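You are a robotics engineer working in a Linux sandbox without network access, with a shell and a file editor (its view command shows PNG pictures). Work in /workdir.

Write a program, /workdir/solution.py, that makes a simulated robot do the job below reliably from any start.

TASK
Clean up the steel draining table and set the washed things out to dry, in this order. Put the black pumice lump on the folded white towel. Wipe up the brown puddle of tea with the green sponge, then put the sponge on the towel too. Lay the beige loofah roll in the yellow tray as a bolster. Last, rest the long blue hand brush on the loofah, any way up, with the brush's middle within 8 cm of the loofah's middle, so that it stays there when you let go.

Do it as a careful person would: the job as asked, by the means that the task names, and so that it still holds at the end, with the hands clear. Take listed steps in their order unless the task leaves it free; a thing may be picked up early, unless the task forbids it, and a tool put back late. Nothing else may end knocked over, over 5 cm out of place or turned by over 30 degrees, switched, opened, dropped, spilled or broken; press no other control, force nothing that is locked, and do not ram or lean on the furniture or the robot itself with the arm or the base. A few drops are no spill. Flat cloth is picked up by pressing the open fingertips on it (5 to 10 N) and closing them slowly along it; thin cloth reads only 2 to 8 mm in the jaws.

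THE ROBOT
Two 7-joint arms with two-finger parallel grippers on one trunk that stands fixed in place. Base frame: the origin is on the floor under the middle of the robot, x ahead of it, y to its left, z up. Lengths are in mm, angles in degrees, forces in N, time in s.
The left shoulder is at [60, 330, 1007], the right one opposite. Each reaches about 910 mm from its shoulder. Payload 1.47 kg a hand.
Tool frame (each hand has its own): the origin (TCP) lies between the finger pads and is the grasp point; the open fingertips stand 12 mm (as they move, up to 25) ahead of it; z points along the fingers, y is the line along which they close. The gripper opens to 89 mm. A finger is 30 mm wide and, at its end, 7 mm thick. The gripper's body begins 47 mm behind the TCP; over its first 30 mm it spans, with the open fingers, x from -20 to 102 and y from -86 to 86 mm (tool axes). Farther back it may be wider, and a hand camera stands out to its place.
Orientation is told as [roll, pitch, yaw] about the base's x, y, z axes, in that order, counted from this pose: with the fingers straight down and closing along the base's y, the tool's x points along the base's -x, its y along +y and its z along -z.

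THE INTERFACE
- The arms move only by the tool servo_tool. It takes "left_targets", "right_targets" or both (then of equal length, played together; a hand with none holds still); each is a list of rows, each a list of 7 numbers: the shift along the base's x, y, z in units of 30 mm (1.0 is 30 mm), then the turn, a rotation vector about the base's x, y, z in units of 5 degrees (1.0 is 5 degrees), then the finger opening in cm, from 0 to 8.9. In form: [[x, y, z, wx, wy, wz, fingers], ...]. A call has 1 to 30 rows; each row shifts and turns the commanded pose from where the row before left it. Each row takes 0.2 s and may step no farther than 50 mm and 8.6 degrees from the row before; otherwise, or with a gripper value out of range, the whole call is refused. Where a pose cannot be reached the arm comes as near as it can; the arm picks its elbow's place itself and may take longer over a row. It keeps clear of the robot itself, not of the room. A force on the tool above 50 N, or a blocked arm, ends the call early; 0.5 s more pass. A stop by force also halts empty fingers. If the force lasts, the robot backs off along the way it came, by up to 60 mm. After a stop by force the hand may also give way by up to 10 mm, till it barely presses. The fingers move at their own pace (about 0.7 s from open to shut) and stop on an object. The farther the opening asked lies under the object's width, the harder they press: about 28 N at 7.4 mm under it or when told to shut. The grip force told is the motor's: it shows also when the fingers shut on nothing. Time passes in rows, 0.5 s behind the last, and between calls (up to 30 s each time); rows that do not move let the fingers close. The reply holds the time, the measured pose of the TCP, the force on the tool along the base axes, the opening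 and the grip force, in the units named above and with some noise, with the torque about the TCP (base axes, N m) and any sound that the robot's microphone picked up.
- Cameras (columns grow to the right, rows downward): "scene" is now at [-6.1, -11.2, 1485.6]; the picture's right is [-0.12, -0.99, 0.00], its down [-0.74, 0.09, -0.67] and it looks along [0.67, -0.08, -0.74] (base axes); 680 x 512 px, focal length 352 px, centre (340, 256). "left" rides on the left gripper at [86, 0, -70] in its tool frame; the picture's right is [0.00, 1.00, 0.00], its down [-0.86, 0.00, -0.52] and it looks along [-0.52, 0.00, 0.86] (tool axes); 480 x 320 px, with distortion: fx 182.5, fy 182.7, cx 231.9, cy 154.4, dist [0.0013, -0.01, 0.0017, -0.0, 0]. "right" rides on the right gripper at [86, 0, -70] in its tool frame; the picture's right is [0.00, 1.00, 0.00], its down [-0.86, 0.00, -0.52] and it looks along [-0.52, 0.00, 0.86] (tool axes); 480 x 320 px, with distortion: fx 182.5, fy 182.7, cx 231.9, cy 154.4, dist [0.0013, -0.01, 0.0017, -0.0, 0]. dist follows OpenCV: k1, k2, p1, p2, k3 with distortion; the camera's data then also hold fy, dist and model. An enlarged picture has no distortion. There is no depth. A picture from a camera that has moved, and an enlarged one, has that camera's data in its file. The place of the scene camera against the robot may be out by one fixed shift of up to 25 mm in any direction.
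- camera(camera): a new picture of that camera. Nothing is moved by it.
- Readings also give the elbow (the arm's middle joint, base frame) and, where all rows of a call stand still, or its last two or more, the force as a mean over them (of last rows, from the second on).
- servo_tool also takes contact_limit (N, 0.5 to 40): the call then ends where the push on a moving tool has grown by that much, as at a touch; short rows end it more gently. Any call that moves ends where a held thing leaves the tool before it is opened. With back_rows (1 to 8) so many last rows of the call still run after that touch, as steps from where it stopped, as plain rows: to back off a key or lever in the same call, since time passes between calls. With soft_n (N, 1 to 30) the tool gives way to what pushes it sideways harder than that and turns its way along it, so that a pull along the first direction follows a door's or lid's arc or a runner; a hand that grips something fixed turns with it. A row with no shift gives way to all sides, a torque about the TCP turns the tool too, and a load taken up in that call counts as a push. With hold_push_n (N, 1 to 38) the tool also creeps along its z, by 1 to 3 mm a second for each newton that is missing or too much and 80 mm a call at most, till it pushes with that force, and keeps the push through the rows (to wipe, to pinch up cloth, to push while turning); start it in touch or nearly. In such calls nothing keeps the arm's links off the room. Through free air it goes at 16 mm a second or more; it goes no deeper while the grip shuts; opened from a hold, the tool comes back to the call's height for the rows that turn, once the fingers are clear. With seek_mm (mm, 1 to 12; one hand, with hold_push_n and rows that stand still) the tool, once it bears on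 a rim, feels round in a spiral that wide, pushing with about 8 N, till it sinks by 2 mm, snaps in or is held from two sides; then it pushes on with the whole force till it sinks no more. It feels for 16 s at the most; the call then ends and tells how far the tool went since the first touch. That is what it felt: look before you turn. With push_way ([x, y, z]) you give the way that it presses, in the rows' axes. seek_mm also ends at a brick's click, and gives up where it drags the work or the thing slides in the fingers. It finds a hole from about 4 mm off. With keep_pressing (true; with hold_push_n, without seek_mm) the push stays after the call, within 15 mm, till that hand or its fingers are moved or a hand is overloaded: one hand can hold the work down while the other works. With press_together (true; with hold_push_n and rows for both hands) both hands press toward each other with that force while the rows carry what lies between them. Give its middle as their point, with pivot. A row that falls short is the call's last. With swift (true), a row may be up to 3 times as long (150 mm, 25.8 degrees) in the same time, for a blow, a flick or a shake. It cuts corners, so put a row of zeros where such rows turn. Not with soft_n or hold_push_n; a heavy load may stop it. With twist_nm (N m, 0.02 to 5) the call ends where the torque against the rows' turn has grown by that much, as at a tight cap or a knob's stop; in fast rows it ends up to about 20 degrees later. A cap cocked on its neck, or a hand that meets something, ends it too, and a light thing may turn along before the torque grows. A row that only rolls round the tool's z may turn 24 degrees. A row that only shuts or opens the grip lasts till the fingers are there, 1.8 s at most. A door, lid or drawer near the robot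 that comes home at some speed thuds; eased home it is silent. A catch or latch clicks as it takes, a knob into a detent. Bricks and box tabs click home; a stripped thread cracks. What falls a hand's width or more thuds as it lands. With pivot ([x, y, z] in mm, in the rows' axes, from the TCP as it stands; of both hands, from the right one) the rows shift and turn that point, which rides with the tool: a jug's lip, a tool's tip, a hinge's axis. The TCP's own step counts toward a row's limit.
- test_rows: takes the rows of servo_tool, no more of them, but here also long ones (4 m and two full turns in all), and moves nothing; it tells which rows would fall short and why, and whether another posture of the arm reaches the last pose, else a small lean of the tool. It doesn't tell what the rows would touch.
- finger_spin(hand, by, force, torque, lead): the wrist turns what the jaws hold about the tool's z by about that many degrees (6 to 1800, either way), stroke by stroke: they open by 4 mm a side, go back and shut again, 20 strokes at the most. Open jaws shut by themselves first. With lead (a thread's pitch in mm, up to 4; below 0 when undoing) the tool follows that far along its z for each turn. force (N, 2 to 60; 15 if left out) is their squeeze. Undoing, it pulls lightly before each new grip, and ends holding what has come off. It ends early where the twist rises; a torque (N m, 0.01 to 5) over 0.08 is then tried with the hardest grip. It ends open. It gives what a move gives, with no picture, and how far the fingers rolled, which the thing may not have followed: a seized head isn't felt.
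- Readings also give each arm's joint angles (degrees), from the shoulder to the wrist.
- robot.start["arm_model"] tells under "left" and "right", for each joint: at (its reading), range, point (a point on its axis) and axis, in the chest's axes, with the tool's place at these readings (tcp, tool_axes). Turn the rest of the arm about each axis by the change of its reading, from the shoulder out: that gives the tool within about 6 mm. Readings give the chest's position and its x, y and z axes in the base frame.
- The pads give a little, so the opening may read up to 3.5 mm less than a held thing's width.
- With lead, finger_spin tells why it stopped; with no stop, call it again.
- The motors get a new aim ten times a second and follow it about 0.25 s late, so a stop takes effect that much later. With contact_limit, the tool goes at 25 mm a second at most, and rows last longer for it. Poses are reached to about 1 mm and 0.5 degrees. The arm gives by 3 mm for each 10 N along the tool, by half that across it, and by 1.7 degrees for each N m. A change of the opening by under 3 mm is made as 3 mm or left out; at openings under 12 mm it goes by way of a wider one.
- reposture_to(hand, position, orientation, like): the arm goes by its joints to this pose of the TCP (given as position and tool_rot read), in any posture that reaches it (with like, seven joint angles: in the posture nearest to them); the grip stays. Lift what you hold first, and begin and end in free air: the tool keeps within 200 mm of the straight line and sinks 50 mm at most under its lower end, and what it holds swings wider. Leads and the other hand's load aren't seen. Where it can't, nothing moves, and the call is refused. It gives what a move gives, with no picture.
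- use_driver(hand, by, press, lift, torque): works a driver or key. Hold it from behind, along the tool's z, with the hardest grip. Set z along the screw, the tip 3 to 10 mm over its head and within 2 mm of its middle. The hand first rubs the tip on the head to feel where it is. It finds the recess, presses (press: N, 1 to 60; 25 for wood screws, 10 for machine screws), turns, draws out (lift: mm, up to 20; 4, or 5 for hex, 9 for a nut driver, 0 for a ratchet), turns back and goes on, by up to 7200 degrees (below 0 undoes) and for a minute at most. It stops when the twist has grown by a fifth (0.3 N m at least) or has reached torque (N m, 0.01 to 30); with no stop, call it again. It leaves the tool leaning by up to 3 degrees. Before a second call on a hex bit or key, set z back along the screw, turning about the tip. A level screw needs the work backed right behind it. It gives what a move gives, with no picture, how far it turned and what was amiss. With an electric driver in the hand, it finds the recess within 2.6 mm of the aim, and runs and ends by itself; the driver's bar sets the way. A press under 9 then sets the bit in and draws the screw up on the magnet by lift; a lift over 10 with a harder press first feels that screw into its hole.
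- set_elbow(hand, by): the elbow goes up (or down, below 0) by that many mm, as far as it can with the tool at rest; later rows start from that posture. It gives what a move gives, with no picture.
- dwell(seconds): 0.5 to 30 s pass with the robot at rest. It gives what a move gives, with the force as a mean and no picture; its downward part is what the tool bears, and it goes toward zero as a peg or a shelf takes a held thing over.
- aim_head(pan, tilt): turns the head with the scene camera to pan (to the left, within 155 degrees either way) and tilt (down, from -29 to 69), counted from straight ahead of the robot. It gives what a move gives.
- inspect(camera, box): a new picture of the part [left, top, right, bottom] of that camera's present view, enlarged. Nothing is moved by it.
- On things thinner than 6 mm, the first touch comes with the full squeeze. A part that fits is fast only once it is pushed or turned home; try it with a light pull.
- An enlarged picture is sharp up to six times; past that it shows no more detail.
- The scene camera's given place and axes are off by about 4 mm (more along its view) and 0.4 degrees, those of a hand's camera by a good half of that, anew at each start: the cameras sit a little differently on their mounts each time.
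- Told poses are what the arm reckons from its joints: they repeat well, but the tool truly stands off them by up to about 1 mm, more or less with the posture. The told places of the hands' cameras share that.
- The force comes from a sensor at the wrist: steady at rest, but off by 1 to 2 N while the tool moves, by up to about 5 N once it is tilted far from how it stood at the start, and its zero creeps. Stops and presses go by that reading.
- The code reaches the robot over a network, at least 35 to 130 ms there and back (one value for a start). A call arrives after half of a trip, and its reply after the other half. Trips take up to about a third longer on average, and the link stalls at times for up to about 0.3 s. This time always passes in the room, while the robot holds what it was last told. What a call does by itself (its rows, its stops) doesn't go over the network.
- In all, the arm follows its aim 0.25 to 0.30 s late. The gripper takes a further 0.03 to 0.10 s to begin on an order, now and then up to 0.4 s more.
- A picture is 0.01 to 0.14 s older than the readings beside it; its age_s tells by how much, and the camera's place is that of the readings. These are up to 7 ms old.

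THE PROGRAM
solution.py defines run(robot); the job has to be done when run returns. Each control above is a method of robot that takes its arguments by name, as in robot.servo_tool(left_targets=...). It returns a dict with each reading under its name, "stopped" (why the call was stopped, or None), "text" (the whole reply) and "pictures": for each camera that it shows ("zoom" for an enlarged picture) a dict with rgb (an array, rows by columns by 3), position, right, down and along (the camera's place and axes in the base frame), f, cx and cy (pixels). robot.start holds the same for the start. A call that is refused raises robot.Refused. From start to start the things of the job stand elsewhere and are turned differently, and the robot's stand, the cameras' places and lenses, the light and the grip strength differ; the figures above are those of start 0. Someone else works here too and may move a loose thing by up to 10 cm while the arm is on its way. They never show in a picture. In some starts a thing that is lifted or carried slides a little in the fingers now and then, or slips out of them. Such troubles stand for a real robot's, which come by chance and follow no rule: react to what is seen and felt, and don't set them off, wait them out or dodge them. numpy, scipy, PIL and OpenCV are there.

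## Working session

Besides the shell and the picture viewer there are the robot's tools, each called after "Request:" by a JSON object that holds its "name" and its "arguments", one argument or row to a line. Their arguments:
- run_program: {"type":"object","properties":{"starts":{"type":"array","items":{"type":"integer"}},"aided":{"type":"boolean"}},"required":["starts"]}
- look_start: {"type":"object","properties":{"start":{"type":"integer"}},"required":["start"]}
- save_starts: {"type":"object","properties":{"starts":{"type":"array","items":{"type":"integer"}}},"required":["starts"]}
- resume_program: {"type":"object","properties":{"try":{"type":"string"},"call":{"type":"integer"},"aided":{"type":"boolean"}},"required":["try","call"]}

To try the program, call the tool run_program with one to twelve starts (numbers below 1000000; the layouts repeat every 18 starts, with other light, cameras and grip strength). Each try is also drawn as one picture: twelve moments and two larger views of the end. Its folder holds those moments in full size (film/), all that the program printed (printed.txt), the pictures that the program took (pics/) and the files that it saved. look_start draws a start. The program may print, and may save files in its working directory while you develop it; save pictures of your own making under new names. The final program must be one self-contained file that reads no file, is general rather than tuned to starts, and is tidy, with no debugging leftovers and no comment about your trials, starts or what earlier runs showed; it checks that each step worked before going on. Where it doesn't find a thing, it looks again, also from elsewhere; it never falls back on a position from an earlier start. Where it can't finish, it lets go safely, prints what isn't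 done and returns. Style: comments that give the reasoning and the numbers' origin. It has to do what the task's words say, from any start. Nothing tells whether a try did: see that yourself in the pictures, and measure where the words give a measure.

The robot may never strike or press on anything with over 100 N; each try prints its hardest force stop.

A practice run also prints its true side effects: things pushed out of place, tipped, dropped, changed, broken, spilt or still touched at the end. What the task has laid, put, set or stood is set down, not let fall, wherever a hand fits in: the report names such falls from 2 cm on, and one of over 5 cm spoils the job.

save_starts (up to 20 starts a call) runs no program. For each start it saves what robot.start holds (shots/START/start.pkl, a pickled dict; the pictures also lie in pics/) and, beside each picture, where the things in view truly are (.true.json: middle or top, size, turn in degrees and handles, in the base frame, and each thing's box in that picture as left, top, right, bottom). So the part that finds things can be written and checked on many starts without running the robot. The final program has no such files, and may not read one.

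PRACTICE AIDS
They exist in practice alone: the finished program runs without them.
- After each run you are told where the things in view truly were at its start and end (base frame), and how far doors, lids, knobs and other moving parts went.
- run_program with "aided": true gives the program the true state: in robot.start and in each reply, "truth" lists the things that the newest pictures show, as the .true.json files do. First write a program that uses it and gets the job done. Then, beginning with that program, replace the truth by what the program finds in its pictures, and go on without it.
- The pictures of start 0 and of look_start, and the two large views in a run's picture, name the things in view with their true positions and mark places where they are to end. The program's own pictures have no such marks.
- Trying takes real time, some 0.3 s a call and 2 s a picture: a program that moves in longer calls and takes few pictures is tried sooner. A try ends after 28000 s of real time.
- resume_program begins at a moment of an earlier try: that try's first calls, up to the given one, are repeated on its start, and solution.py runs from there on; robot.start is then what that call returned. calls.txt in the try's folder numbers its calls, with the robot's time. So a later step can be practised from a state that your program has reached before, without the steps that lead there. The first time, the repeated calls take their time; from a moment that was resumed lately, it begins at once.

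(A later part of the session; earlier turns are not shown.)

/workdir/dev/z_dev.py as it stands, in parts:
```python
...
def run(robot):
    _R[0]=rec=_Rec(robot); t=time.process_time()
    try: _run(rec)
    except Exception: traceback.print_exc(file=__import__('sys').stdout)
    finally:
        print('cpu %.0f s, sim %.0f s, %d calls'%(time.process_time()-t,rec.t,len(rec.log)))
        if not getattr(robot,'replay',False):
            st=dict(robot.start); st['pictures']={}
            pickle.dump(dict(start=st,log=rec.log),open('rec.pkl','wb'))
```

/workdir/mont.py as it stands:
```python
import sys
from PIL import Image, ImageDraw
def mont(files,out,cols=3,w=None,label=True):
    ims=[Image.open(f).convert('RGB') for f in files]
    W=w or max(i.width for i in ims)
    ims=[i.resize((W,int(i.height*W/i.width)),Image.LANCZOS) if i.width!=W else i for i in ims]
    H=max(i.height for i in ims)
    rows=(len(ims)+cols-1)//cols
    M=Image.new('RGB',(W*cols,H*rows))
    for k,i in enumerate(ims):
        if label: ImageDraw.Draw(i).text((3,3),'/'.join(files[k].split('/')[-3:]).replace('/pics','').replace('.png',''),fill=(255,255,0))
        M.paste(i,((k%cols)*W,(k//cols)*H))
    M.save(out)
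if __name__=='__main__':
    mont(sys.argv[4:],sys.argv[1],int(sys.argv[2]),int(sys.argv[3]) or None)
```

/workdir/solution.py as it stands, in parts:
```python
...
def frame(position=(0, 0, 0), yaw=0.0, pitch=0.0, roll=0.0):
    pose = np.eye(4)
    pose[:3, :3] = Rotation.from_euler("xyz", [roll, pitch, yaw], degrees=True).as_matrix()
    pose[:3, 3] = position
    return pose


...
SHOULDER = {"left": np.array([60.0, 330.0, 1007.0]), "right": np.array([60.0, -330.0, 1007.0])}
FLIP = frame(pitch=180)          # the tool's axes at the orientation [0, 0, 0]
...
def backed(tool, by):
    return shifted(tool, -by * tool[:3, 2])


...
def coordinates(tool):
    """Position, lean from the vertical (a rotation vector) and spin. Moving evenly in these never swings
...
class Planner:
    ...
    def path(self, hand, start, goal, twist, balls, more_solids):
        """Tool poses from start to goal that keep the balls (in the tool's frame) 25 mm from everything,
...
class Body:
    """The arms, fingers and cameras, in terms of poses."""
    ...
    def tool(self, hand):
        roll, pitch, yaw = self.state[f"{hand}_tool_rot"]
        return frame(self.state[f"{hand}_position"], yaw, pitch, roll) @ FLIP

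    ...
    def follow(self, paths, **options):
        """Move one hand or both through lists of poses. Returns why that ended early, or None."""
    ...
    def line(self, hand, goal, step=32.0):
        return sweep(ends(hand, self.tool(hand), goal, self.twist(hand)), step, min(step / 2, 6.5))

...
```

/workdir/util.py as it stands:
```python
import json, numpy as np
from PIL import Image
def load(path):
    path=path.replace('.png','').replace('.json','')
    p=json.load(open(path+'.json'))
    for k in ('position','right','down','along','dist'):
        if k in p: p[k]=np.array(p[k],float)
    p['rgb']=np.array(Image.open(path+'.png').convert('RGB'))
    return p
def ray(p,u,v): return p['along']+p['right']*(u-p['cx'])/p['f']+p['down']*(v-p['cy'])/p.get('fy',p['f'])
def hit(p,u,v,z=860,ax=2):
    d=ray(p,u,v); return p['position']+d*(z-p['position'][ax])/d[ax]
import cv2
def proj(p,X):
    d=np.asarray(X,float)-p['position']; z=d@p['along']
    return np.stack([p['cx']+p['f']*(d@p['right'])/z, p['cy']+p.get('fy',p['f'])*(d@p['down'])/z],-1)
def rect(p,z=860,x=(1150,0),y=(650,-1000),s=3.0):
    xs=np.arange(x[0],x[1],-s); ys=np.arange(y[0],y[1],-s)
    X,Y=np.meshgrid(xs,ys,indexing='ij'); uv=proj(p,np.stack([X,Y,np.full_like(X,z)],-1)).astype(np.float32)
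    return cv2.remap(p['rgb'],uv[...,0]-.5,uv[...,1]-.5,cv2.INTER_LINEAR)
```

```bash
cd /workdir && head -n 110 runs/032_start13/printed.txt | cut -c1-220; ls runs/032_start13/pics | head -8
```

```text
[  4   8.1]   see 1 spo(7,13,0|-1) cup(5,13,-0|0) bru(5,13,0|0) tra(3,13,0|2) soa(852,54,878)92 dis(818,294,938)1 tow(-0,12,0|-2) loo(8,14,-0|2) pum(1,8,1|0)
[  7  14.2]   see 3 spo cup bru tra soa dis tow(-8,1,0|-2) loo pum
[  9  20.8]   see 1 spo cup bru tra(-7,2,0|2) soa dis tow(-8,1,0|0) loo pum(-6,-3,1|0)
[ 10  20.8]   tea [(1036, -196, 44), (33, 102, 148)]
[ 10  20.8] route pumice 1.6 R[x-2 w52 lean22 st564 tw-15]  R[x-2 w52 lean22 st414 tw-10] (610,-249,929)
[ 13  28.2]   see 2 spo cup bru? tra?(-7,2,0|2) soa? dis(-3,3,0|5) tow?(-8,1,0|0) loo? pum
[ 14  31.2]   fingers right 61 -> 60.8, 0.1 N (408,255,982)
[ 17  37.6]   fingers right 25 -> 50.4, 27.6 N (444,287,894)
      STOP 18 stopped in row 5 (right hand): the held thing left the tool; the commanded pose is now the measured one
[ 19  40.6]   fingers right 89 -> 88.8, 0.1 N (442,287,919)
Trying again: the pumice slipped out of the right hand.
[ 21  40.6]   see 2 spo? cup bru? tra?(-7,2,0|2) soa? dis tow?(-8,1,0|0) loo? pum->[454, 303, 874]
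[ 24  48.9]   see 1 spo cup bru tra(-7,2,0|2) soa dis tow(-8,1,0|0) loo pum(-6,1,1|0)
[ 24  48.9] route pumice 2.3 R[x3 w52 lean32 st561 tw-36]  R[x3 w52 lean32 st383 tw-29] (610,-249,929)
[ 27  55.7]   see 2 spo? cup bru? tra?(-7,2,0|2) soa? dis tow?(-8,1,0|0) loo? pum
[ 28  57.7]   fingers right 86 -> 85.6, 0.0 N (397,275,975)
[ 31  64.5]   fingers right 25 -> 52.4, 28.0 N (449,299,893)
[ 32  66.7] route pumice 0.0 R[x3 w52 lean32 st554 tw-24]  R[x3 w52 lean32 st383 tw-29] (610,-249,929)
[ 35  72.1]   see 2 spo cup bru tra soa dis tow(-8,2,0|0) loo pum#(-3,-2,9|0)
[ 38  79.0]   touch gap 9.2
[ 39  80.3]   fingers right 72 -> 72.4, 0.1 N (604,-247,954)
[ 42  83.0]   see 2 spo cup bru tra soa dis tow(-8,4,0|0) loo pum->[614, -247, 929]
[ 42  83.0] route sponge 0.1 R[x0 w66 lean0 st455 tw40]  R[x0 w66 lean0 st426 tw5] (514,-246,930)
[ 45  89.8]   see 2 spo cup bru? tra(-7,3,0|1) soa dis tow(-8,-1,0|-4) loo pum
[ 46  92.1]   fingers right 89 -> 88.8, 0.2 N (500,-68,988)
[ 49  98.5]   fingers right 42 -> 44.4, 9.7 N (500,-66,890)
[ 53 109.8]   touch gap 4.6
[ 58 122.4]   touch gap 4.5
[ 62 132.0]   see 1 spo#(4,1,7|-0) cup bru tra(-6,3,0|1) soa dis tow(-6,1,0|-0) loo pum?
[ 63 132.0]   tea [(92, -126, 136), (37, -123, -36)]
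[ 63 132.0] route sponge 0.0 R[x0 w66 lean0 st464 tw-18]  R[x0 w66 lean0 st427 tw5] (516,-248,930)
[ 66 134.8]   see 2 spo#(4,2,6|-1) cup bru tra soa dis tow(-8,3,0|-0) loo pum
[ 69 141.4]   touch gap 5.9
[ 70 142.9]   fingers right 86 -> 85.6, 0.0 N (515,-246,947)
[ 73 145.5]   see 2 spo->[511, -248, 931] cup bru tra soa dis tow(-8,2,0|0) loo pum
[ 73 145.5] route loofah 1.9 L[x2 w61 lean12 st557 tw-102]  L[x2 w61 lean12 st563 tw-67] (655,83,894)
[ 77 156.6]   see 2 spo cup bru tra soa dis tow(-8,2,0|0) loo pum
[ 78 159.2]   fingers left 89 -> 88.8, 0.0 N (668,347,995)
[ 81 166.1]   fingers left 52 -> 61.2, 27.6 N (665,322,898)
[ 82 168.3] route loofah 0.5 L[x2 w61 lean12 st558 tw-104]  L[x2 w61 lean12 st563 tw-67] (655,83,894)
[ 85 172.2]   see 2 spo cup bru tra soa(7,2,0|1) dis? tow(-8,2,0|-0) loo#(-1,-1,-1|0) pum
[ 88 181.2]   touch gap 0.0
[ 89 183.2]   fingers left 81 -> 80.8, 0.1 N (660,83,901)
[ 92 185.8]   see 2 spo cup bru tra soa dis(-16,-4,0|11) tow(-8,2,0|-0) loo->[661, 82, 895] pum
[ 92 185.8] route brush 6.3 R[x73 w36 lean22 st551 tw-25] meet(676,68,1065)-180 L[x30 w36 lean22 st570 tw-69] (661,45,949)
[ 96 198.1]   see 2 spo cup bru tra soa(1,3,0|-5) dis tow(-8,2,0|-0) loo pum
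[ 97 201.4]   fingers right 60 -> 60.0, 0.1 N (667,-68,1011)
[100 207.8]   fingers right 20 -> 36.0, 27.7 N (712,-69,918)
[101 210.1] route brush 5.1 R[x73 w36 lean22 st557 tw-24] meet(676,68,1065)-180 L[x30 w36 lean22 st570 tw-70] (661,48,949)
[105 219.8]   see 2 spo(0,26,5|27) cup bru#(5,-8,-2|-3) tra soa?(1,3,0|-5) dis? tow?(-8,2,0|-0) loo pum?
[108 227.4]   fingers left 20 -> 36.0, 28.3 N (646,74,1066)
[109 228.7]   fingers right 69 -> 68.4, 0.0 N (602,47,1065)
      STOP 111 stopped in row 9 (right hand): the arm was blocked (forearm on something outside); the commanded pose is now the measured one
Trying again: stopped in row 9 (right hand): the arm was blocked (forearm on something outside); the commanded pose is now the measured one.
[114 233.8]   see 3 spo cup bru#(61,-62,1|49) tra soa(-18,-5,0|80) dis tow(-8,2,0|-0) loo pum?
[114 233.8] route brush 2.3 L[x5 w36 lean90 st429 tw7]  L[x5 w36 lean30 st583 tw111] (661,124,949)
      STOP 115 stopped in row 3 (right hand): the arm was blocked; the commanded pose is now the measured one
Trying again: stopped in row 3 (right hand): the arm was blocked; the commanded pose is now the measured one.
[118 236.9]   see 3 spo cup bru#(60,-61,1|51) tra soa(-18,-6,0|79) dis tow(-8,3,0|-1) loo pum?
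[118 236.9] route brush 2.1 L[x2 w36 lean90 st429 tw7]  L[x2 w36 lean31 st580 tw111] (661,124,949)
      STOP 119 stopped in row 2 (right hand): the arm was blocked; the commanded pose is now the measured one
Trying again: stopped in row 2 (right hand): the arm was blocked; the commanded pose is now the measured one.
[122 240.0]   see 3 spo cup bru#(61,-64,1|49) tra soa(-20,-6,0|79) dis tow(-8,3,0|-1) loo pum?
[122 240.0] route brush 2.3 L[x3 w36 lean90 st429 tw7]  L[x3 w36 lean30 st584 tw111] (661,124,949)
      STOP 123 stopped in row 3 (right hand): the arm was blocked; the commanded pose is now the measured one
Trying again: stopped in row 3 (right hand): the arm was blocked; the commanded pose is now the measured one.
[126 242.9]   see 3 spo cup bru#(62,-67,1|49) tra soa(-20,-6,0|79) dis(6,4,0|2) tow(-8,3,0|-1) loo pum?
[126 242.9] route brush 2.5 L[x3 w36 lean90 st429 tw7]  L[x3 w36 lean29 st590 tw110] (663,124,949)
      STOP 127 stopped in row 3 (right hand): the arm was blocked (forearm on something outside); the commanded pose is now the measured one
Trying again: stopped in row 3 (right hand): the arm was blocked (forearm on something outside); the commanded pose is now the measured one.
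[130 246.0]   see 3 spo cup bru#(59,-64,1|49) tra soa(-18,-6,0|78) dis tow(-8,3,0|-1) loo(3,5,-0|1) pum?
[130 246.0] route brush 2.4 L[x3 w36 lean90 st429 tw7]  L[x3 w36 lean29 st589 tw110] (664,125,949)
      STOP 131 stopped in row 2 (right hand): the arm was blocked; the commanded pose is now the measured one
Trying again: stopped in row 2 (right hand): the arm was blocked; the commanded pose is now the measured one.
[134 249.0]   see 3 spo cup bru#(59,-65,1|50) tra soa(-18,-5,0|78) dis tow(-8,3,0|-1) loo(3,6,-0|1) pum?
[134 249.0] route brush 2.3 L[x-1 w36 lean90 st429 tw7]  L[x-1 w36 lean31 st587 tw109] (663,126,949)
      STOP 135 stopped in row 2 (right hand): the arm was blocked; the commanded pose is now the measured one
Trying again: stopped in row 2 (right hand): the arm was blocked; the commanded pose is now the measured one.
[138 252.0]   see 3 spo cup bru#(65,-64,2|48) tra soa(-19,-6,0|78) dis tow(-9,3,0|-1) loo pum?
[138 252.0] route brush 2.5 L[x8 w36 lean90 st429 tw7]  L[x8 w36 lean29 st589 tw112] (662,124,949)
      STOP 139 stopped in row 2 (right hand): the arm was blocked; the commanded pose is now the measured one
Trying again: stopped in row 2 (right hand): the arm was blocked; the commanded pose is now the measured one.
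[142 255.0]   see 3 spo cup bru#(61,-66,1|48) tra soa(-18,-6,0|78) dis tow(-8,3,0|-1) loo pum?
[142 255.0] route brush 2.4 L[x4 w36 lean90 st428 tw7]  L[x4 w36 lean29 st589 tw110] (663,124,949)
      STOP 143 stopped in row 2 (right hand): the arm was blocked; the commanded pose is now the measured one
Trying again: stopped in row 2 (right hand): the arm was blocked; the commanded pose is now the measured one.
[146 258.0]   see 3 spo cup bru#(71,-61,1|45) tra soa(-19,-5,0|78) dis tow(-8,3,0|-1) loo(3,6,-0|-0) pum?
[146 258.0] route brush 3.2 L[x20 w36 lean90 st429 tw7]  L[x20 w36 lean26 st602 tw110] (664,126,949)
      STOP 147 stopped in row 2 (right hand): the arm was blocked; the commanded pose is now the measured one
Trying again: stopped in row 2 (right hand): the arm was blocked; the commanded pose is now the measured one.
[150 261.1]   see 3 spo cup bru#(73,-64,2|44) tra soa(-19,-5,0|78) dis tow(-8,3,0|-1) loo(3,6,-0|3) pum(-97,532,-54|0)
[150 261.1] route pumice inf
Trying again: no way was found to move the pumice.
[153 261.1]   see 3 spo cup bru#(83,-64,2|39) tra soa(-19,-5,0|78) dis tow(-8,3,0|-1) loo pum(-97,533,-54|0)
[153 261.1] route pumice inf
Trying again: no way was found to move the pumice.
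[156 261.1]   see 3 spo cup bru#(87,-71,2|35) tra soa(-19,-5,0|78) dis tow(-8,3,0|-1) loo pum(-97,533,-54|0)
[156 261.1] route pumice inf
Trying again: no way was found to move the pumice.
[159 261.1]   see 3 spo cup bru#(93,-71,2|33) tra soa(-19,-5,0|78) dis tow(-8,3,0|-1) loo pum?(-97,533,-54|0)
[159 261.1] route pumice inf
Trying again: no way was found to move the pumice.
[162 261.1]   see 3 spo cup bru#(98,-71,2|31) tra soa(-19,-5,0|78) dis tow(-8,3,0|-1) loo pum(-97,533,-54|0)
[162 261.1] route pumice inf
Trying again: no way was found to move the pumice.
[165 261.1]   see 3 spo cup bru#(98,-71,2|31) tra soa(-19,-5,0|78) dis tow(-8,3,0|-1) loo pum?(-97,533,-54|0)
[165 261.1] route pumice inf
Trying again: no way was found to move the pumice.
[168 261.1]   see 3 spo cup bru#(98,-72,2|31) tra soa(-19,-5,0|78) dis tow(-8,3,0|-1) loo pum?(-97,533,-54|0)
[168 261.1] route pumice inf
000_left.json
000_left.png
000_right.json
000_right.png
000_scene.json
000_scene.png
004_scene.json
004_scene.png
```

View /workdir/runs/032_start13/film.png

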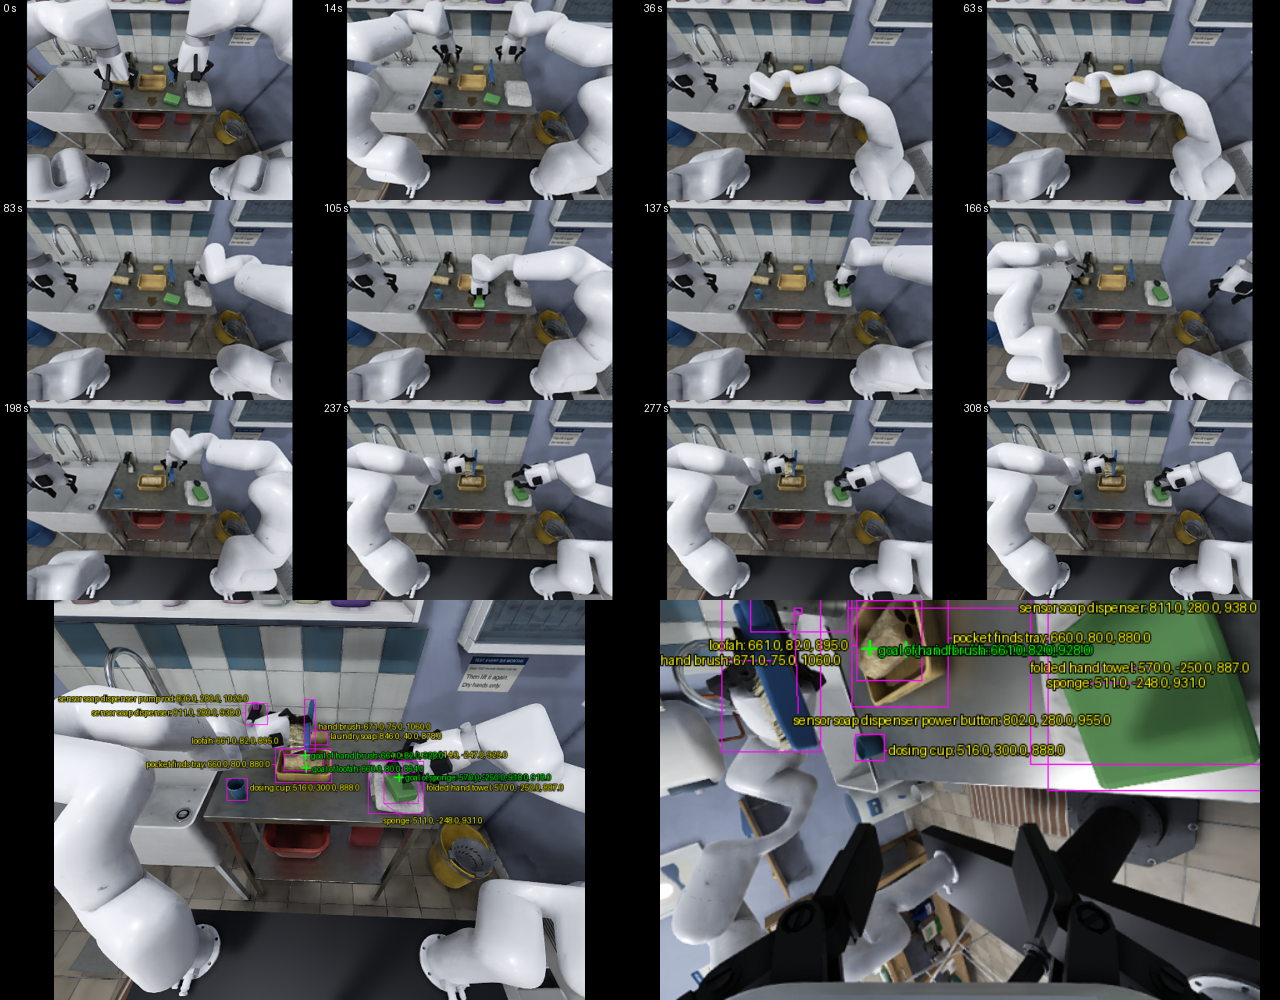

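```bash
cd /workdir && cat > dev/show.py <<'EOF'
import pickle,sys,numpy as np
R=pickle.load(open(f'/workdir/runs/{sys.argv[1]}/rec.pkl','rb'))
a,b=int(sys.argv[2]),int(sys.argv[3])
for i,(n,kw,r) in enumerate(R['log'],1):
    if not a<=i<=b: continue
    hs=[h for h in('left','right') if h+'_targets' in kw] or (['left','right'] if n=='dwell' else [])
    o={k:v for k,v in kw.items() if 'targets' not in k}
    print(i,n,o,r.get('time_s',''),(r['stopped'] or '')[:70])
    for h in hs:
        if h+'_position' in r: print('    ',h,len(kw.get(h+'_targets',[])),r[h+'_position'],r[h+'_tool_rot'],'F',r[h+'_wrist_force'],'M',r[h+'_moment'],r[h+'_opening'],r[h+'_grasp_force'],*(('q',r[h+'_joint angles'],r[h+'_elbow']) if len(sys.argv)>4 else ()))
EOF
python3 dev/show.py 032_start13 14 18; python3 dev/show.py 032_start13 29 39; python3 dev/show.py 032_start13 100 115 q
```

```text
Traceback (most recent call last):
  File "/workdir/dev/show.py", line 2, in <module>
    R=pickle.load(open(f'/workdir/runs/{sys.argv[1]}/rec.pkl','rb'))
                  ~~~~^^^^^^^^^^^^^^^^^^^^^^^^^^^^^^^^^^^^^^^^^^^^^
FileNotFoundError: [Errno 2] No such file or directory: '/workdir/runs/032_start13/rec.pkl'
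Traceback (most recent call last):
  File "/workdir/dev/show.py", line 2, in <module>
    R=pickle.load(open(f'/workdir/runs/{sys.argv[1]}/rec.pkl','rb'))
                  ~~~~^^^^^^^^^^^^^^^^^^^^^^^^^^^^^^^^^^^^^^^^^^^^^
FileNotFoundError: [Errno 2] No such file or directory: '/workdir/runs/032_start13/rec.pkl'
Traceback (most recent call last):
  File "/workdir/dev/show.py", line 2, in <module>
    R=pickle.load(open(f'/workdir/runs/{sys.argv[1]}/rec.pkl','rb'))
                  ~~~~^^^^^^^^^^^^^^^^^^^^^^^^^^^^^^^^^^^^^^^^^^^^^
FileNotFoundError: [Errno 2] No such file or directory: '/workdir/runs/032_start13/rec.pkl'
```

```bash
cd /workdir && ls runs/003_start1/pics runs/004_start7/pics runs/004_start16/pics | head -60; cat dev/eh.py | head -5; cat runs/004_start7/solution.py | tail -8
```

```text
runs/003_start1/pics:
000_left.json
000_left.png
000_right.json
000_right.png
000_scene.json
000_scene.png
007_scene.json
007_scene.png
008_scene.json
008_scene.png
009_zoom.json
009_zoom.png
010_zoom.json
010_zoom.png
012_right.json
012_right.png
013_zoom.json
013_zoom.png
016_right.json
016_right.png
017_zoom.json
017_zoom.png
021_left.json
021_left.png
022_right.json
022_right.png
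023_scene.json
023_scene.png
025_left.json
025_left.png

runs/004_start16/pics:
000_left.json
000_left.png
000_right.json
000_right.png
000_scene.json
000_scene.png
002_scene.json
002_scene.png
004_scene.json
004_scene.png
006_scene.json
006_scene.png
008_scene.json
008_scene.png

runs/004_start7/pics:
000_left.json
000_left.png
000_right.json
000_right.png
000_scene.json
000_scene.png
002_scene.json
002_scene.png
004_scene.json
004_scene.png
006_scene.json
def obj(t,z=None):
    c=list(t.get('centre',t.get('top')))
    if z is not None: c[2]=z
    return frame(c,t['yaw'])
def short(r):
    return frame(p, heading + 180, tilt) @ FLIP
def truth(r, name):
    for t in r['truth']:
        if t['name'].startswith(name): return t
def run(robot):
    b=Bot(robot)
    for pan,tilt in ((-80,35),(-130,35),(70,30),(0,15)):
        robot.aim_head(pan=pan,tilt=tilt); robot.camera(camera='scene')
```

```bash
cd /workdir && tail -n 5 runs/032_start13/printed.txt | cut -c1-300; ls runs/032_start13; ls runs/031_start23; sed -n '14,20p;105,116p' runs/032_start13/calls.txt | cut -c1-300
```

```text
[225 261.1] route pumice inf
Trying again: no way was found to move the pumice.
[228 261.1]   see 3 spo cup bru#(141,-97,2|-10) tra soa(-18,-5,0|78) dis tow(-8,3,0|-1) loo pum?(-97,533,-54|0)
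Stopped: too many tries. Not done: put the pumice on the towel; rest the brush on the loofah.
cpu 77 s, sim 261 s, 228 calls
calls.txt
film
film.png
pics
printed.txt
solution.py
calls.txt
film
film.png
log.pkl
pics
printed.txt
solution.py
14 31.2 s servo_tool
15 33.0 s servo_tool
16 36.3 s servo_tool
17 37.6 s servo_tool
18 39.1 s servo_tool
19 40.6 s servo_tool
20 40.7 s inspect
105 220.1 s camera
106 222.6 s servo_tool
107 226.0 s servo_tool
108 227.4 s servo_tool
109 228.7 s servo_tool
110 231.4 s servo_tool
111 233.8 s servo_tool
112 233.9 s inspect
113 234.1 s camera
114 234.2 s camera
115 236.9 s servo_tool
116 237.0 s inspect
```

```bash
cd /workdir && python3 mont.py v/a.png 2 680 runs/004_start7/pics/002_scene.png runs/004_start7/pics/008_scene.png runs/004_start16/pics/002_scene.png runs/004_start16/pics/008_scene.png
```

```text
(no output)
```

View /workdir/v/a.png

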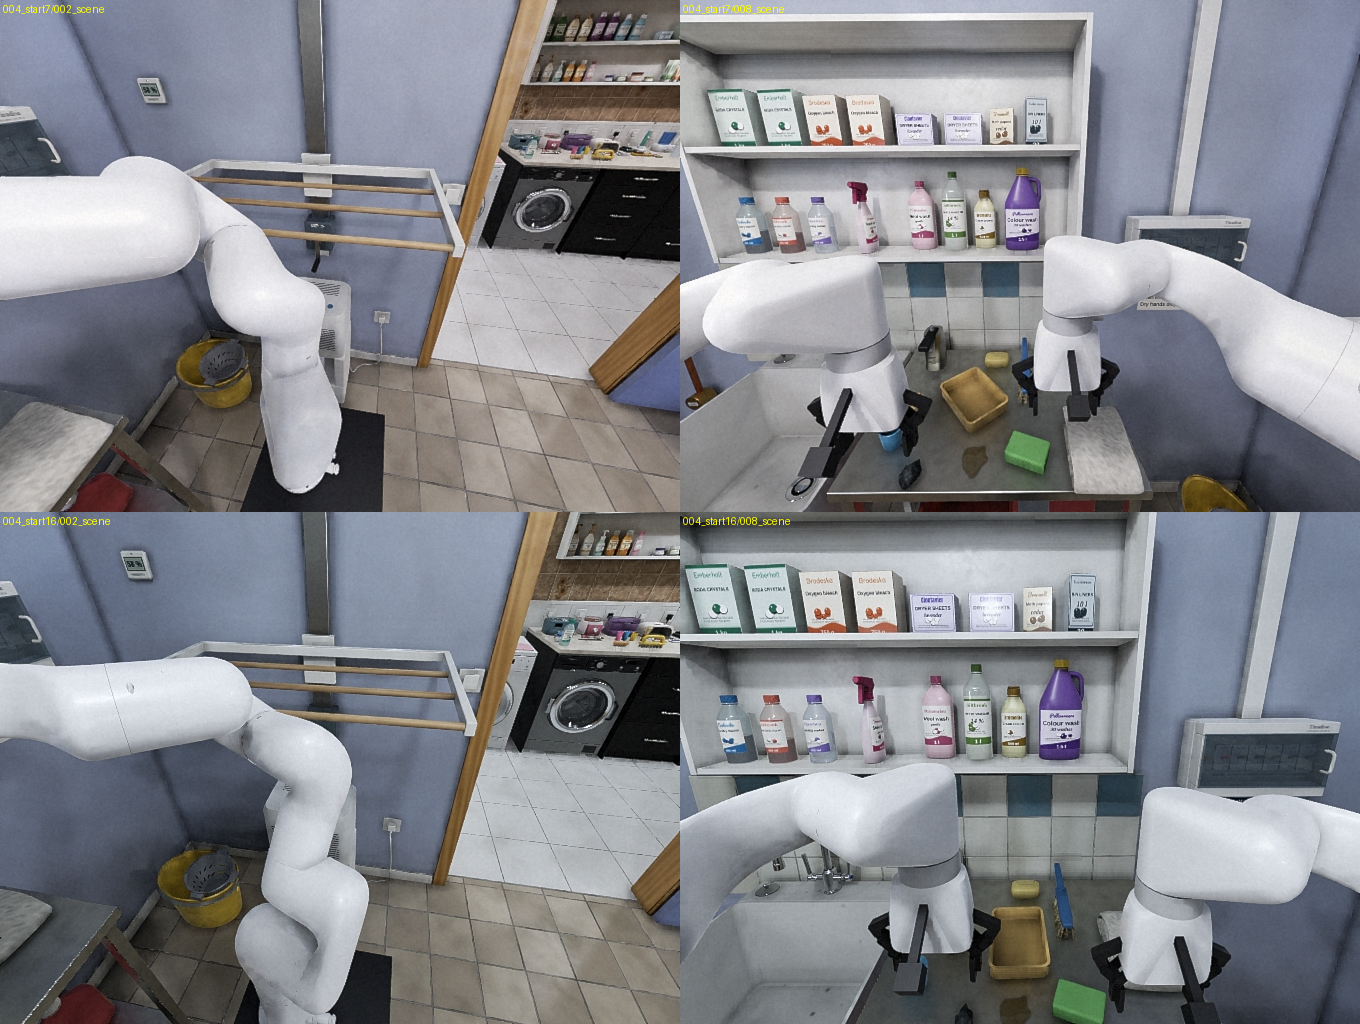

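```bash
cd /workdir && sed -i "s/if not getattr(robot,'replay',False):/if 'replay' not in vars(robot):/" dev/z_dev.py && cat > /tmp/m.py <<'EOF'
import sys; sys.path.insert(0,'/workdir')
from util import *
np.set_printoptions(suppress=True)
for run,tab,pts in (('004_start7',(740,70),dict(floor=(390,366),back_r=(433,173),front_r=(462,250),back_l=(212,160),front_mid=(300,236))),('004_start16',(740,-30),dict(floor=(400,878-512),back_r=(447,657-512),front_r=(474,730-512),back_l=(205,645-512),front_mid=(300,717-512)))):
    p=load(f'runs/{run}/pics/002_scene.png'); w=hit(p,*pts['floor'],0); print(run,p['position'],'wall',w.round(),w[1]-tab[1])
    for off in (30,80):
        b=hit(p,*pts['back_r'],w[1]+off,1); print(' back',b.round(),[(k,(hit(p,*v,b[2])-(*tab,860)).round().tolist()) for k,v in pts.items() if k!='floor'])
EOF
python3 /tmp/m.py
cat src/[a-g]_*.py > solution.py; cat >> solution.py <<'EOF'
def run(robot):
    b=Body(robot); b.opening['left']=20; b.opening['right']=69
    def pr(): print(b.tool('right')[:3,3].round(),coordinates(b.tool('right'))[3:].round(),'wrist',backed(b.tool('right'),247)[:3,3].round(),'elbow',b.state['right_elbow'],b.state['right_joint angles'],b.state['stopped'])
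    print('left',b.state['left_elbow'],b.state['left_joint angles'])
    pr()
    b.state=robot.aim_head(pan=-80,tilt=35); robot.camera(camera='scene')
    P=b.line('right',frame(SHOULDER['right'])@frame((280,-120,90),160)@FLIP)
    for i in range(0,len(P)-1,2):
        s=b.follow({'right':P[i:i+3]}); pr()
        if s: break
    robot.camera(camera='scene')
EOF
```

```text
004_start7 [ -83.  -108.  1508.9] wall [ -228. -1100.     0.] -1170.0765709171787
 back [ -245. -1070.  1222.] [('back_r', [-985.0, -1140.0, 362.0]), ('front_r', [-986.0, -645.0, 362.0]), ('back_l', [-126.0, -1159.0, 362.0]), ('front_mid', [-654.0, -642.0, 362.0])]
 back [ -237. -1020.  1236.] [('back_r', [-977.0, -1090.0, 376.0]), ('front_r', [-978.0, -621.0, 376.0]), ('back_l', [-163.0, -1108.0, 376.0]), ('front_mid', [-663.0, -618.0, 376.0])]
004_start16 [ -83.  -107.9 1508.8] wall [ -222. -1240.     0.] -1210.07152582356
 back [ -244. -1210.  1211.] [('back_r', [-984.0, -1180.0, 351.0]), ('front_r', [-987.0, -671.0, 351.0]), ('back_l', [-126.0, -1185.0, 351.0]), ('front_mid', [-633.0, -668.0, 351.0])]
 back [ -237. -1160.  1225.] [('back_r', [-977.0, -1130.0, 365.0]), ('front_r', [-980.0, -644.0, 365.0]), ('back_l', [-158.0, -1135.0, 365.0]), ('front_mid', [-642.0, -641.0, 365.0])]
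```

Request:
{"name": "resume_program", "arguments": {
  "try": "032_start13",
  "call": 110
}}

```text
start 13: the program ran to its end; ended at 238 s after 7 calls; force stops 0; side effects: hand brush is still touched; lift rack is still touched; picture: runs/033_start13/film.png
truly, at the start (base frame, mm): pumice lump middle [444.0, 289.0, 874.0], turned -61.0 degrees; folded hand towel middle [570.0, -250.0, 887.0], turned 180.0 degrees; sponge middle [500.0, -70.0, 876.0]; loofah middle [664.0, 321.0, 891.0], turned 77.0 degrees; pocket finds tray inside top [660.0, 80.0, 864.0], turned -90.0 degrees; hand brush middle [781.0, -70.0, 899.0], turned 180.0 degrees; dosing cup middle [516.0, 300.0, 888.0], turned 180.0 degrees; pocket finds tray middle [660.0, 80.0, 880.0], turned -90.0 degrees
truly, at the end (base frame, mm): pumice lump middle [614.0, -247.0, 929.0], turned -144.0 degrees; folded hand towel middle [570.0, -250.0, 887.0], turned 180.0 degrees; sponge middle [511.0, -248.0, 931.0]; loofah middle [661.0, 82.0, 895.0], turned 90.0 degrees; pocket finds tray inside top [660.0, 80.0, 864.0], turned -90.0 degrees; hand brush middle [671.0, 74.0, 1064.0], turned -177.0 degrees; pocket finds tray middle [660.0, 80.0, 880.0], turned -90.0 degrees; laundry soap middle [846.0, 40.0, 878.0], turned -90.0 degrees; sensor soap dispenser power button middle [802.0, 280.0, 955.0], slid to -0.0 (shut 0.0, open 3.0); sensor soap dispenser middle [811.0, 280.0, 938.0], turned -90.0 degrees; dosing cup middle [516.0, 300.0, 888.0], turned 180.0 degrees
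truly, parts that move: sensor soap dispenser pump rod slides from 0 (shut) to 13 (open) mm: -0 at the start, -0 to -0 on the way, -0 at the end; sensor soap dispenser power button slides from 0 (shut) to 3 (open) mm: -0 at the start, -0 to -0 on the way, -0 at the end; cold tap turns from 0 (shut) to 85 (open) degrees: -0 at the start, -0 to -0 on the way, -0 at the end; tap spout turns from 0 (shut) to 60 (open) degrees: 0 at the start, 0 to 0 on the way, 0 at the end
left [187.1, 289.1, 1273.0] [26.2, 17.0, -22.2, 114.2, 113.0, 73.6, -41.8]
[ 569.  -37. 1065.] [ 84. -33.   0. 159.] wrist [ 479. -267. 1066.] elbow [251.9, -553.0, 1049.9] [-59.4, 82.7, 96.1, 135.2, 2.9, -7.5, 6.3] None
[ 555.  -62. 1067.] [ 78. -31.   0. 158.] wrist [ 463. -290. 1091.] elbow [217.8, -567.1, 1092.0] [-66.8, 74.6, 98.3, 138.8, 5.9, -4.0, 10.7] None
[ 527. -114. 1071.] [ 68. -27.   0. 159.] wrist [ 440. -334. 1143.] elbow [137.0, -572.9, 1161.0] [-83.8, 61.1, 106.1, 142.3, 8.5, 9.8, 18.8] None
[ 498. -165. 1076.] [ 58. -23.   0. 159.] wrist [ 417. -368. 1191.] elbow [62.0, -557.9, 1198.9] [-101.4, 53.9, 116.4, 142.9, 6.5, 25.6, 25.9] None
[ 485. -187. 1076.] [ 53. -21.   0. 159.] wrist [ 407. -379. 1210.] elbow [36.0, -549.9, 1206.2] [-108.1, 52.6, 120.6, 142.7, 4.3, 32.2, 28.3] stopped in row 2 (right hand): the arm was blocked; the commanded pose is now the measured one
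```

```bash
cd /workdir && cat src/[a-g]_*.py > solution.py; cat >> solution.py <<'EOF'
def run(robot):
    b=Body(robot); b.opening['left']=20; b.opening['right']=69
    def pr(t=''): print(t,b.state['time_s'],b.tool('right')[:3,3].round(1),coordinates(b.tool('right'))[3:].round(),'wrist',backed(b.tool('right'),247)[:3,3].round(),'elbow',b.state['right_elbow'],b.state['right_joint angles'],b.state['stopped'])
    pr()
    b.state=robot.set_elbow(hand='right',by=300); pr('E'); print(b.state['text'][:200])
    try: b.state=robot.set_elbow(hand='right',by=100); pr('E')
    except robot.Refused as e: print('ref',e)
    T0=b.tool('right')
    P=b.line('right',frame(SHOULDER['right'])@frame((280,-120,90),160)@FLIP)
    for i in range(0,len(P)-1,3):
        s=b.follow({'right':P[i:i+4]}); pr()
        if s: break
    P=b.line('right',backed(T0,40))
    for i in range(0,len(P)-1,3):
        s=b.follow({'right':P[i:i+4]}); pr('back')
        if s: break
EOF
```

```text
(no output)
```

Request:
{"name": "resume_program", "arguments": {
  "try": "032_start13",
  "call": 110
}}

```text
start 13: the program ran to its end; ended at 251 s after 14 calls; force stops 0; side effects: hand brush is still touched; picture: runs/034_start13/film.png
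truly, at the start (base frame, mm): pumice lump middle [444.0, 289.0, 874.0], turned -61.0 degrees; folded hand towel middle [570.0, -250.0, 887.0], turned 180.0 degrees; sponge middle [500.0, -70.0, 876.0]; loofah middle [664.0, 321.0, 891.0], turned 77.0 degrees; pocket finds tray inside top [660.0, 80.0, 864.0], turned -90.0 degrees; hand brush middle [781.0, -70.0, 899.0], turned 180.0 degrees; dosing cup middle [516.0, 300.0, 888.0], turned 180.0 degrees; pocket finds tray middle [660.0, 80.0, 880.0], turned -90.0 degrees
truly, at the end (base frame, mm): pumice lump middle [614.0, -247.0, 929.0], turned -144.0 degrees; folded hand towel middle [570.0, -250.0, 887.0], turned 180.0 degrees; sponge middle [511.0, -248.0, 931.0]; loofah middle [661.0, 82.0, 895.0], turned 90.0 degrees; pocket finds tray inside top [660.0, 80.0, 864.0], turned -90.0 degrees; hand brush middle [671.0, 74.0, 1063.0], turned -177.0 degrees; pocket finds tray middle [660.0, 80.0, 880.0], turned -90.0 degrees; laundry soap middle [846.0, 40.0, 878.0], turned -90.0 degrees; sensor soap dispenser power button middle [802.0, 280.0, 955.0], slid to -0.0 (shut 0.0, open 3.0); sensor soap dispenser pump rod middle [836.0, 280.0, 1026.0], slid to -0.0 (shut 0.0, open 13.0); sensor soap dispenser middle [811.0, 280.0, 938.0], turned -90.0 degrees; dosing cup middle [516.0, 300.0, 888.0], turned 180.0 degrees
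truly, parts that move: sensor soap dispenser power button slides from 0 (shut) to 3 (open) mm: -0 at the start, -0 to -0 on the way, -0 at the end; sensor soap dispenser pump rod slides from 0 (shut) to 13 (open) mm: -0 at the start, -0 to -0 on the way, -0 at the end
 [-59.4, 82.7, 96.1, 135.2, 2.9, -7.5, 6.3] None
E 234.0 [ 569.6  -37.  1064.8] [ 84. -33.   0. 158.] wrist [ 479. -267. 1065.] elbow [168.0, -426.1, 1266.9] [-62.7, 26.3, 84.0, 126.1, 104.4, 43.2, -55.5] None
time_s: 234.0
left_position: [646.0, 73.0, 1064.1]
left_tool_rot: [90.4, -0.1, -157.7]
left_wrist_force: [2.5, 2.1, -2.7]
left_moment: [-0.36, -0.13, -0.44]
left_opening: 36.0
left_grasp_force: 28.4
l
E 235.4 [ 569.7  -36.7 1065.1] [ 84. -33.   0. 158.] wrist [ 479. -266. 1065.] elbow [140.0, -340.0, 1294.2] [-37.7, 7.3, 52.1, 127.4, 112.2, 60.7, -49.7] None
 236.7 [ 540.7  -88.9 1069.4] [ 73. -29.   0. 158.] wrist [ 450. -313. 1119.] elbow [74.0, -291.0, 1302.1] [-41.8, -10.0, 47.1, 133.5, 102.3, 66.1, -35.2] None
 238.1 [ 497.  -165.1 1075.4] [ 57. -23.   0. 159.] wrist [ 417. -368. 1192.] elbow [22.0, -248.8, 1291.0] [-44.6, -24.6, 36.8, 135.7, 81.4, 75.0, -21.0] None
 239.5 [ 454.8 -243.  1080.9] [ 42. -17.   0. 159.] wrist [ 390. -405. 1255.] elbow [5.9, -221.8, 1279.1] [-50.7, -32.1, 31.0, 132.9, 61.4, 84.4, -14.9] None
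 240.8 [ 411.5 -320.  1088.1] [ 26. -11.   0. 160.] wrist [ 368. -428. 1306.] elbow [5.2, -207.0, 1273.0] [-55.6, -35.5, 27.4, 128.1, 43.0, 90.7, -14.9] None
 242.1 [ 367.6 -397.8 1093.3] [ 11.  -4.   0. 160.] wrist [ 349. -443. 1335.] elbow [10.1, -197.0, 1267.8] [-60.0, -37.5, 26.1, 125.1, 26.5, 92.7, -18.7] None
 243.5 [ 339.7 -448.9 1097.2] [  0.   0.  -0. 160.] wrist [ 340. -449. 1344.] elbow [14.0, -188.1, 1264.2] [-63.1, -38.9, 26.4, 125.0, 16.2, 91.0, -21.8] None
back 244.8 [ 366.5 -402.1 1093.5] [ 10.  -4.   0. 160.] wrist [ 350. -447. 1336.] elbow [10.0, -199.8, 1270.0] [-59.6, -36.7, 25.6, 124.7, 25.5, 92.7, -18.6] None
back 246.0 [ 407.3 -331.5 1087.2] [ 26. -10.   0. 160.] wrist [ 365. -439. 1305.] elbow [6.9, -212.1, 1274.9] [-55.5, -34.6, 26.0, 127.9, 41.6, 91.1, -16.0] None
back 247.3 [ 447.1 -261.4 1081. ] [ 42. -16.   0. 159.] wrist [ 384. -423. 1257.] elbow [7.9, -224.0, 1280.0] [-51.5, -31.8, 28.7, 132.8, 59.3, 86.3, -16.6] None
back 248.6 [ 487.5 -191.6 1075.6] [ 57. -23.   0. 159.] wrist [ 407. -393. 1194.] elbow [20.8, -245.8, 1290.3] [-46.7, -25.8, 33.9, 136.8, 78.9, 79.0, -21.9] None
back 249.8 [ 528.1 -121.  1068.7] [ 73. -29.   0. 159.] wrist [ 439. -346. 1118.] elbow [63.9, -289.1, 1302.1] [-40.8, -12.4, 40.3, 136.3, 99.1, 71.7, -35.0] None
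back 251.1 [ 554.9  -74.7 1065.6] [ 84. -33.   0. 159.] wrist [ 465. -305. 1066.] elbow [117.0, -327.1, 1299.0] [-37.1, 1.2, 44.4, 132.4, 110.1, 69.0, -47.2] None
```

```bash
cd /workdir && wc -l src/* && ls runs/032_start13/pics | grep -E "^0(1[0-3]|6[0-5]|10[45])" | tr '\n' ' '; python3 mont.py v/a.png 2 680 runs/032_start13/pics/010_*.png runs/032_start13/pics/063_*.png runs/032_start13/pics/013_right.png runs/032_start13/pics/042_right.png
```

```text
   96 src/a_geometry.py
  126 src/b_models.py
  252 src/c_vision.py
   95 src/d_world.py
  374 src/e_plan.py
   31 src/f_goals.py
   77 src/g_body.py
  373 src/h_job.py
 1424 total
012_zoom.json 012_zoom.png 013_zoom.json 013_zoom.png Traceback (most recent call last):
  File "/workdir/mont.py", line 15, in <module>
    mont(sys.argv[4:],sys.argv[1],int(sys.argv[2]),int(sys.argv[3]) or None)
    ~~~~^^^^^^^^^^^^^^^^^^^^^^^^^^^^^^^^^^^^^^^^^^^^^^^^^^^^^^^^^^^^^^^^^^^^
  File "/workdir/mont.py", line 4, in mont
    ims=[Image.open(f).convert('RGB') for f in files]
         ~~~~~~~~~~^^^
    fp = builtins.open(filename, "rb")
FileNotFoundError: [Errno 2] No such file or directory: 'runs/032_start13/pics/010_*.png'
```

View /workdir/v/a.png

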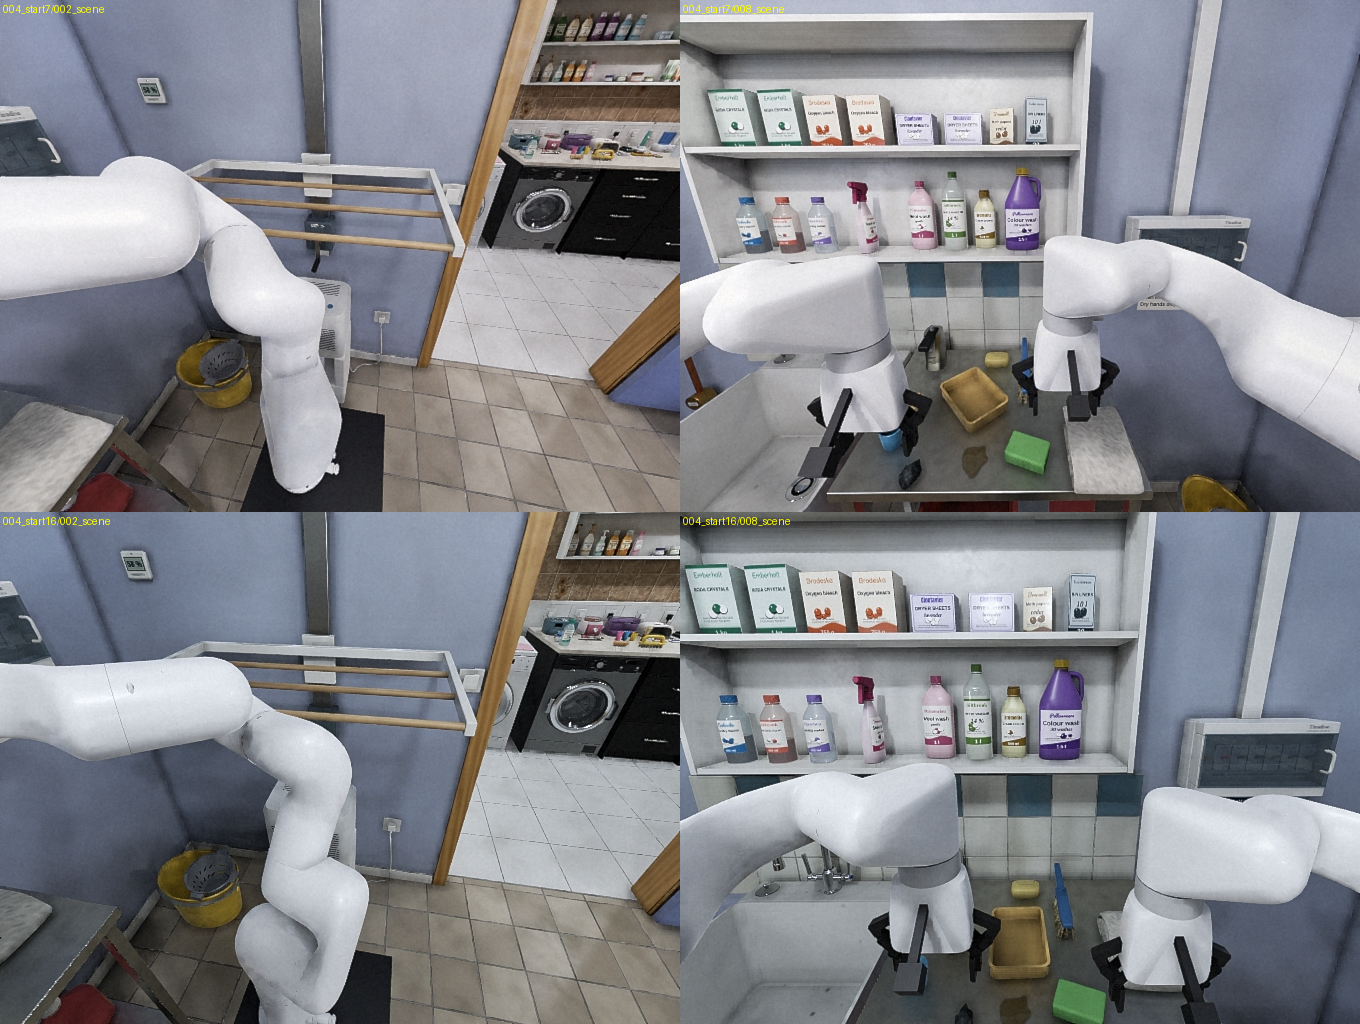

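```bash
cd /workdir && ls runs/032_start13/pics/*.png | xargs -n1 basename | head -50 | tr '\n' ' '; echo; grep -E "inspect|camera" runs/032_start13/calls.txt | head -45 | awk '{printf "%s:%s ",$1,$4}'
```

```text
000_left.png 000_right.png 000_scene.png 004_scene.png 005_zoom.png 008_left.png 009_right.png 012_zoom.png 013_zoom.png 016_zoom.png 017_right.png 025_zoom.png 026_right.png 030_zoom.png 033_zoom.png 034_right.png 043_zoom.png 044_right.png 052_zoom.png 053_right.png 056_zoom.png 057_right.png 079_zoom.png 080_zoom.png 082_zoom.png 083_right.png 091_zoom.png 092_right.png 096_zoom.png 097_left.png 105_zoom.png 106_left.png 114_zoom.png 115_left.png 119_zoom.png 120_right.png 129_zoom.png 130_left.png 138_zoom.png 139_left.png 140_right.png 143_zoom.png 144_left.png 145_right.png 147_zoom.png 148_left.png 149_right.png 151_zoom.png 152_left.png 153_right.png 
3:camera 4:inspect 6:camera 7:camera 9:inspect 10:inspect 12:inspect 13:camera 20:inspect 21:camera 24:inspect 26:inspect 27:camera 34:inspect 35:camera 41:inspect 42:camera 44:inspect 45:camera 62:inspect 63:inspect 65:inspect 66:camera 72:inspect 73:camera 76:inspect 77:camera 84:inspect 85:camera 91:inspect 92:camera 95:inspect 96:camera 104:inspect 105:camera 112:inspect 113:camera 114:camera 116:inspect 117:camera 118:camera 120:inspect 121:camera 122:camera 124:inspect xargs: basename: terminated by signal 13
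```

```bash
cd /workdir && P=runs/032_start13/pics; python3 mont.py v/b.png 3 560 $P/013_zoom.png $P/080_zoom.png $P/017_right.png $P/053_right.png $P/129_zoom.png $P/130_left.png
```

```text
(no output)
```

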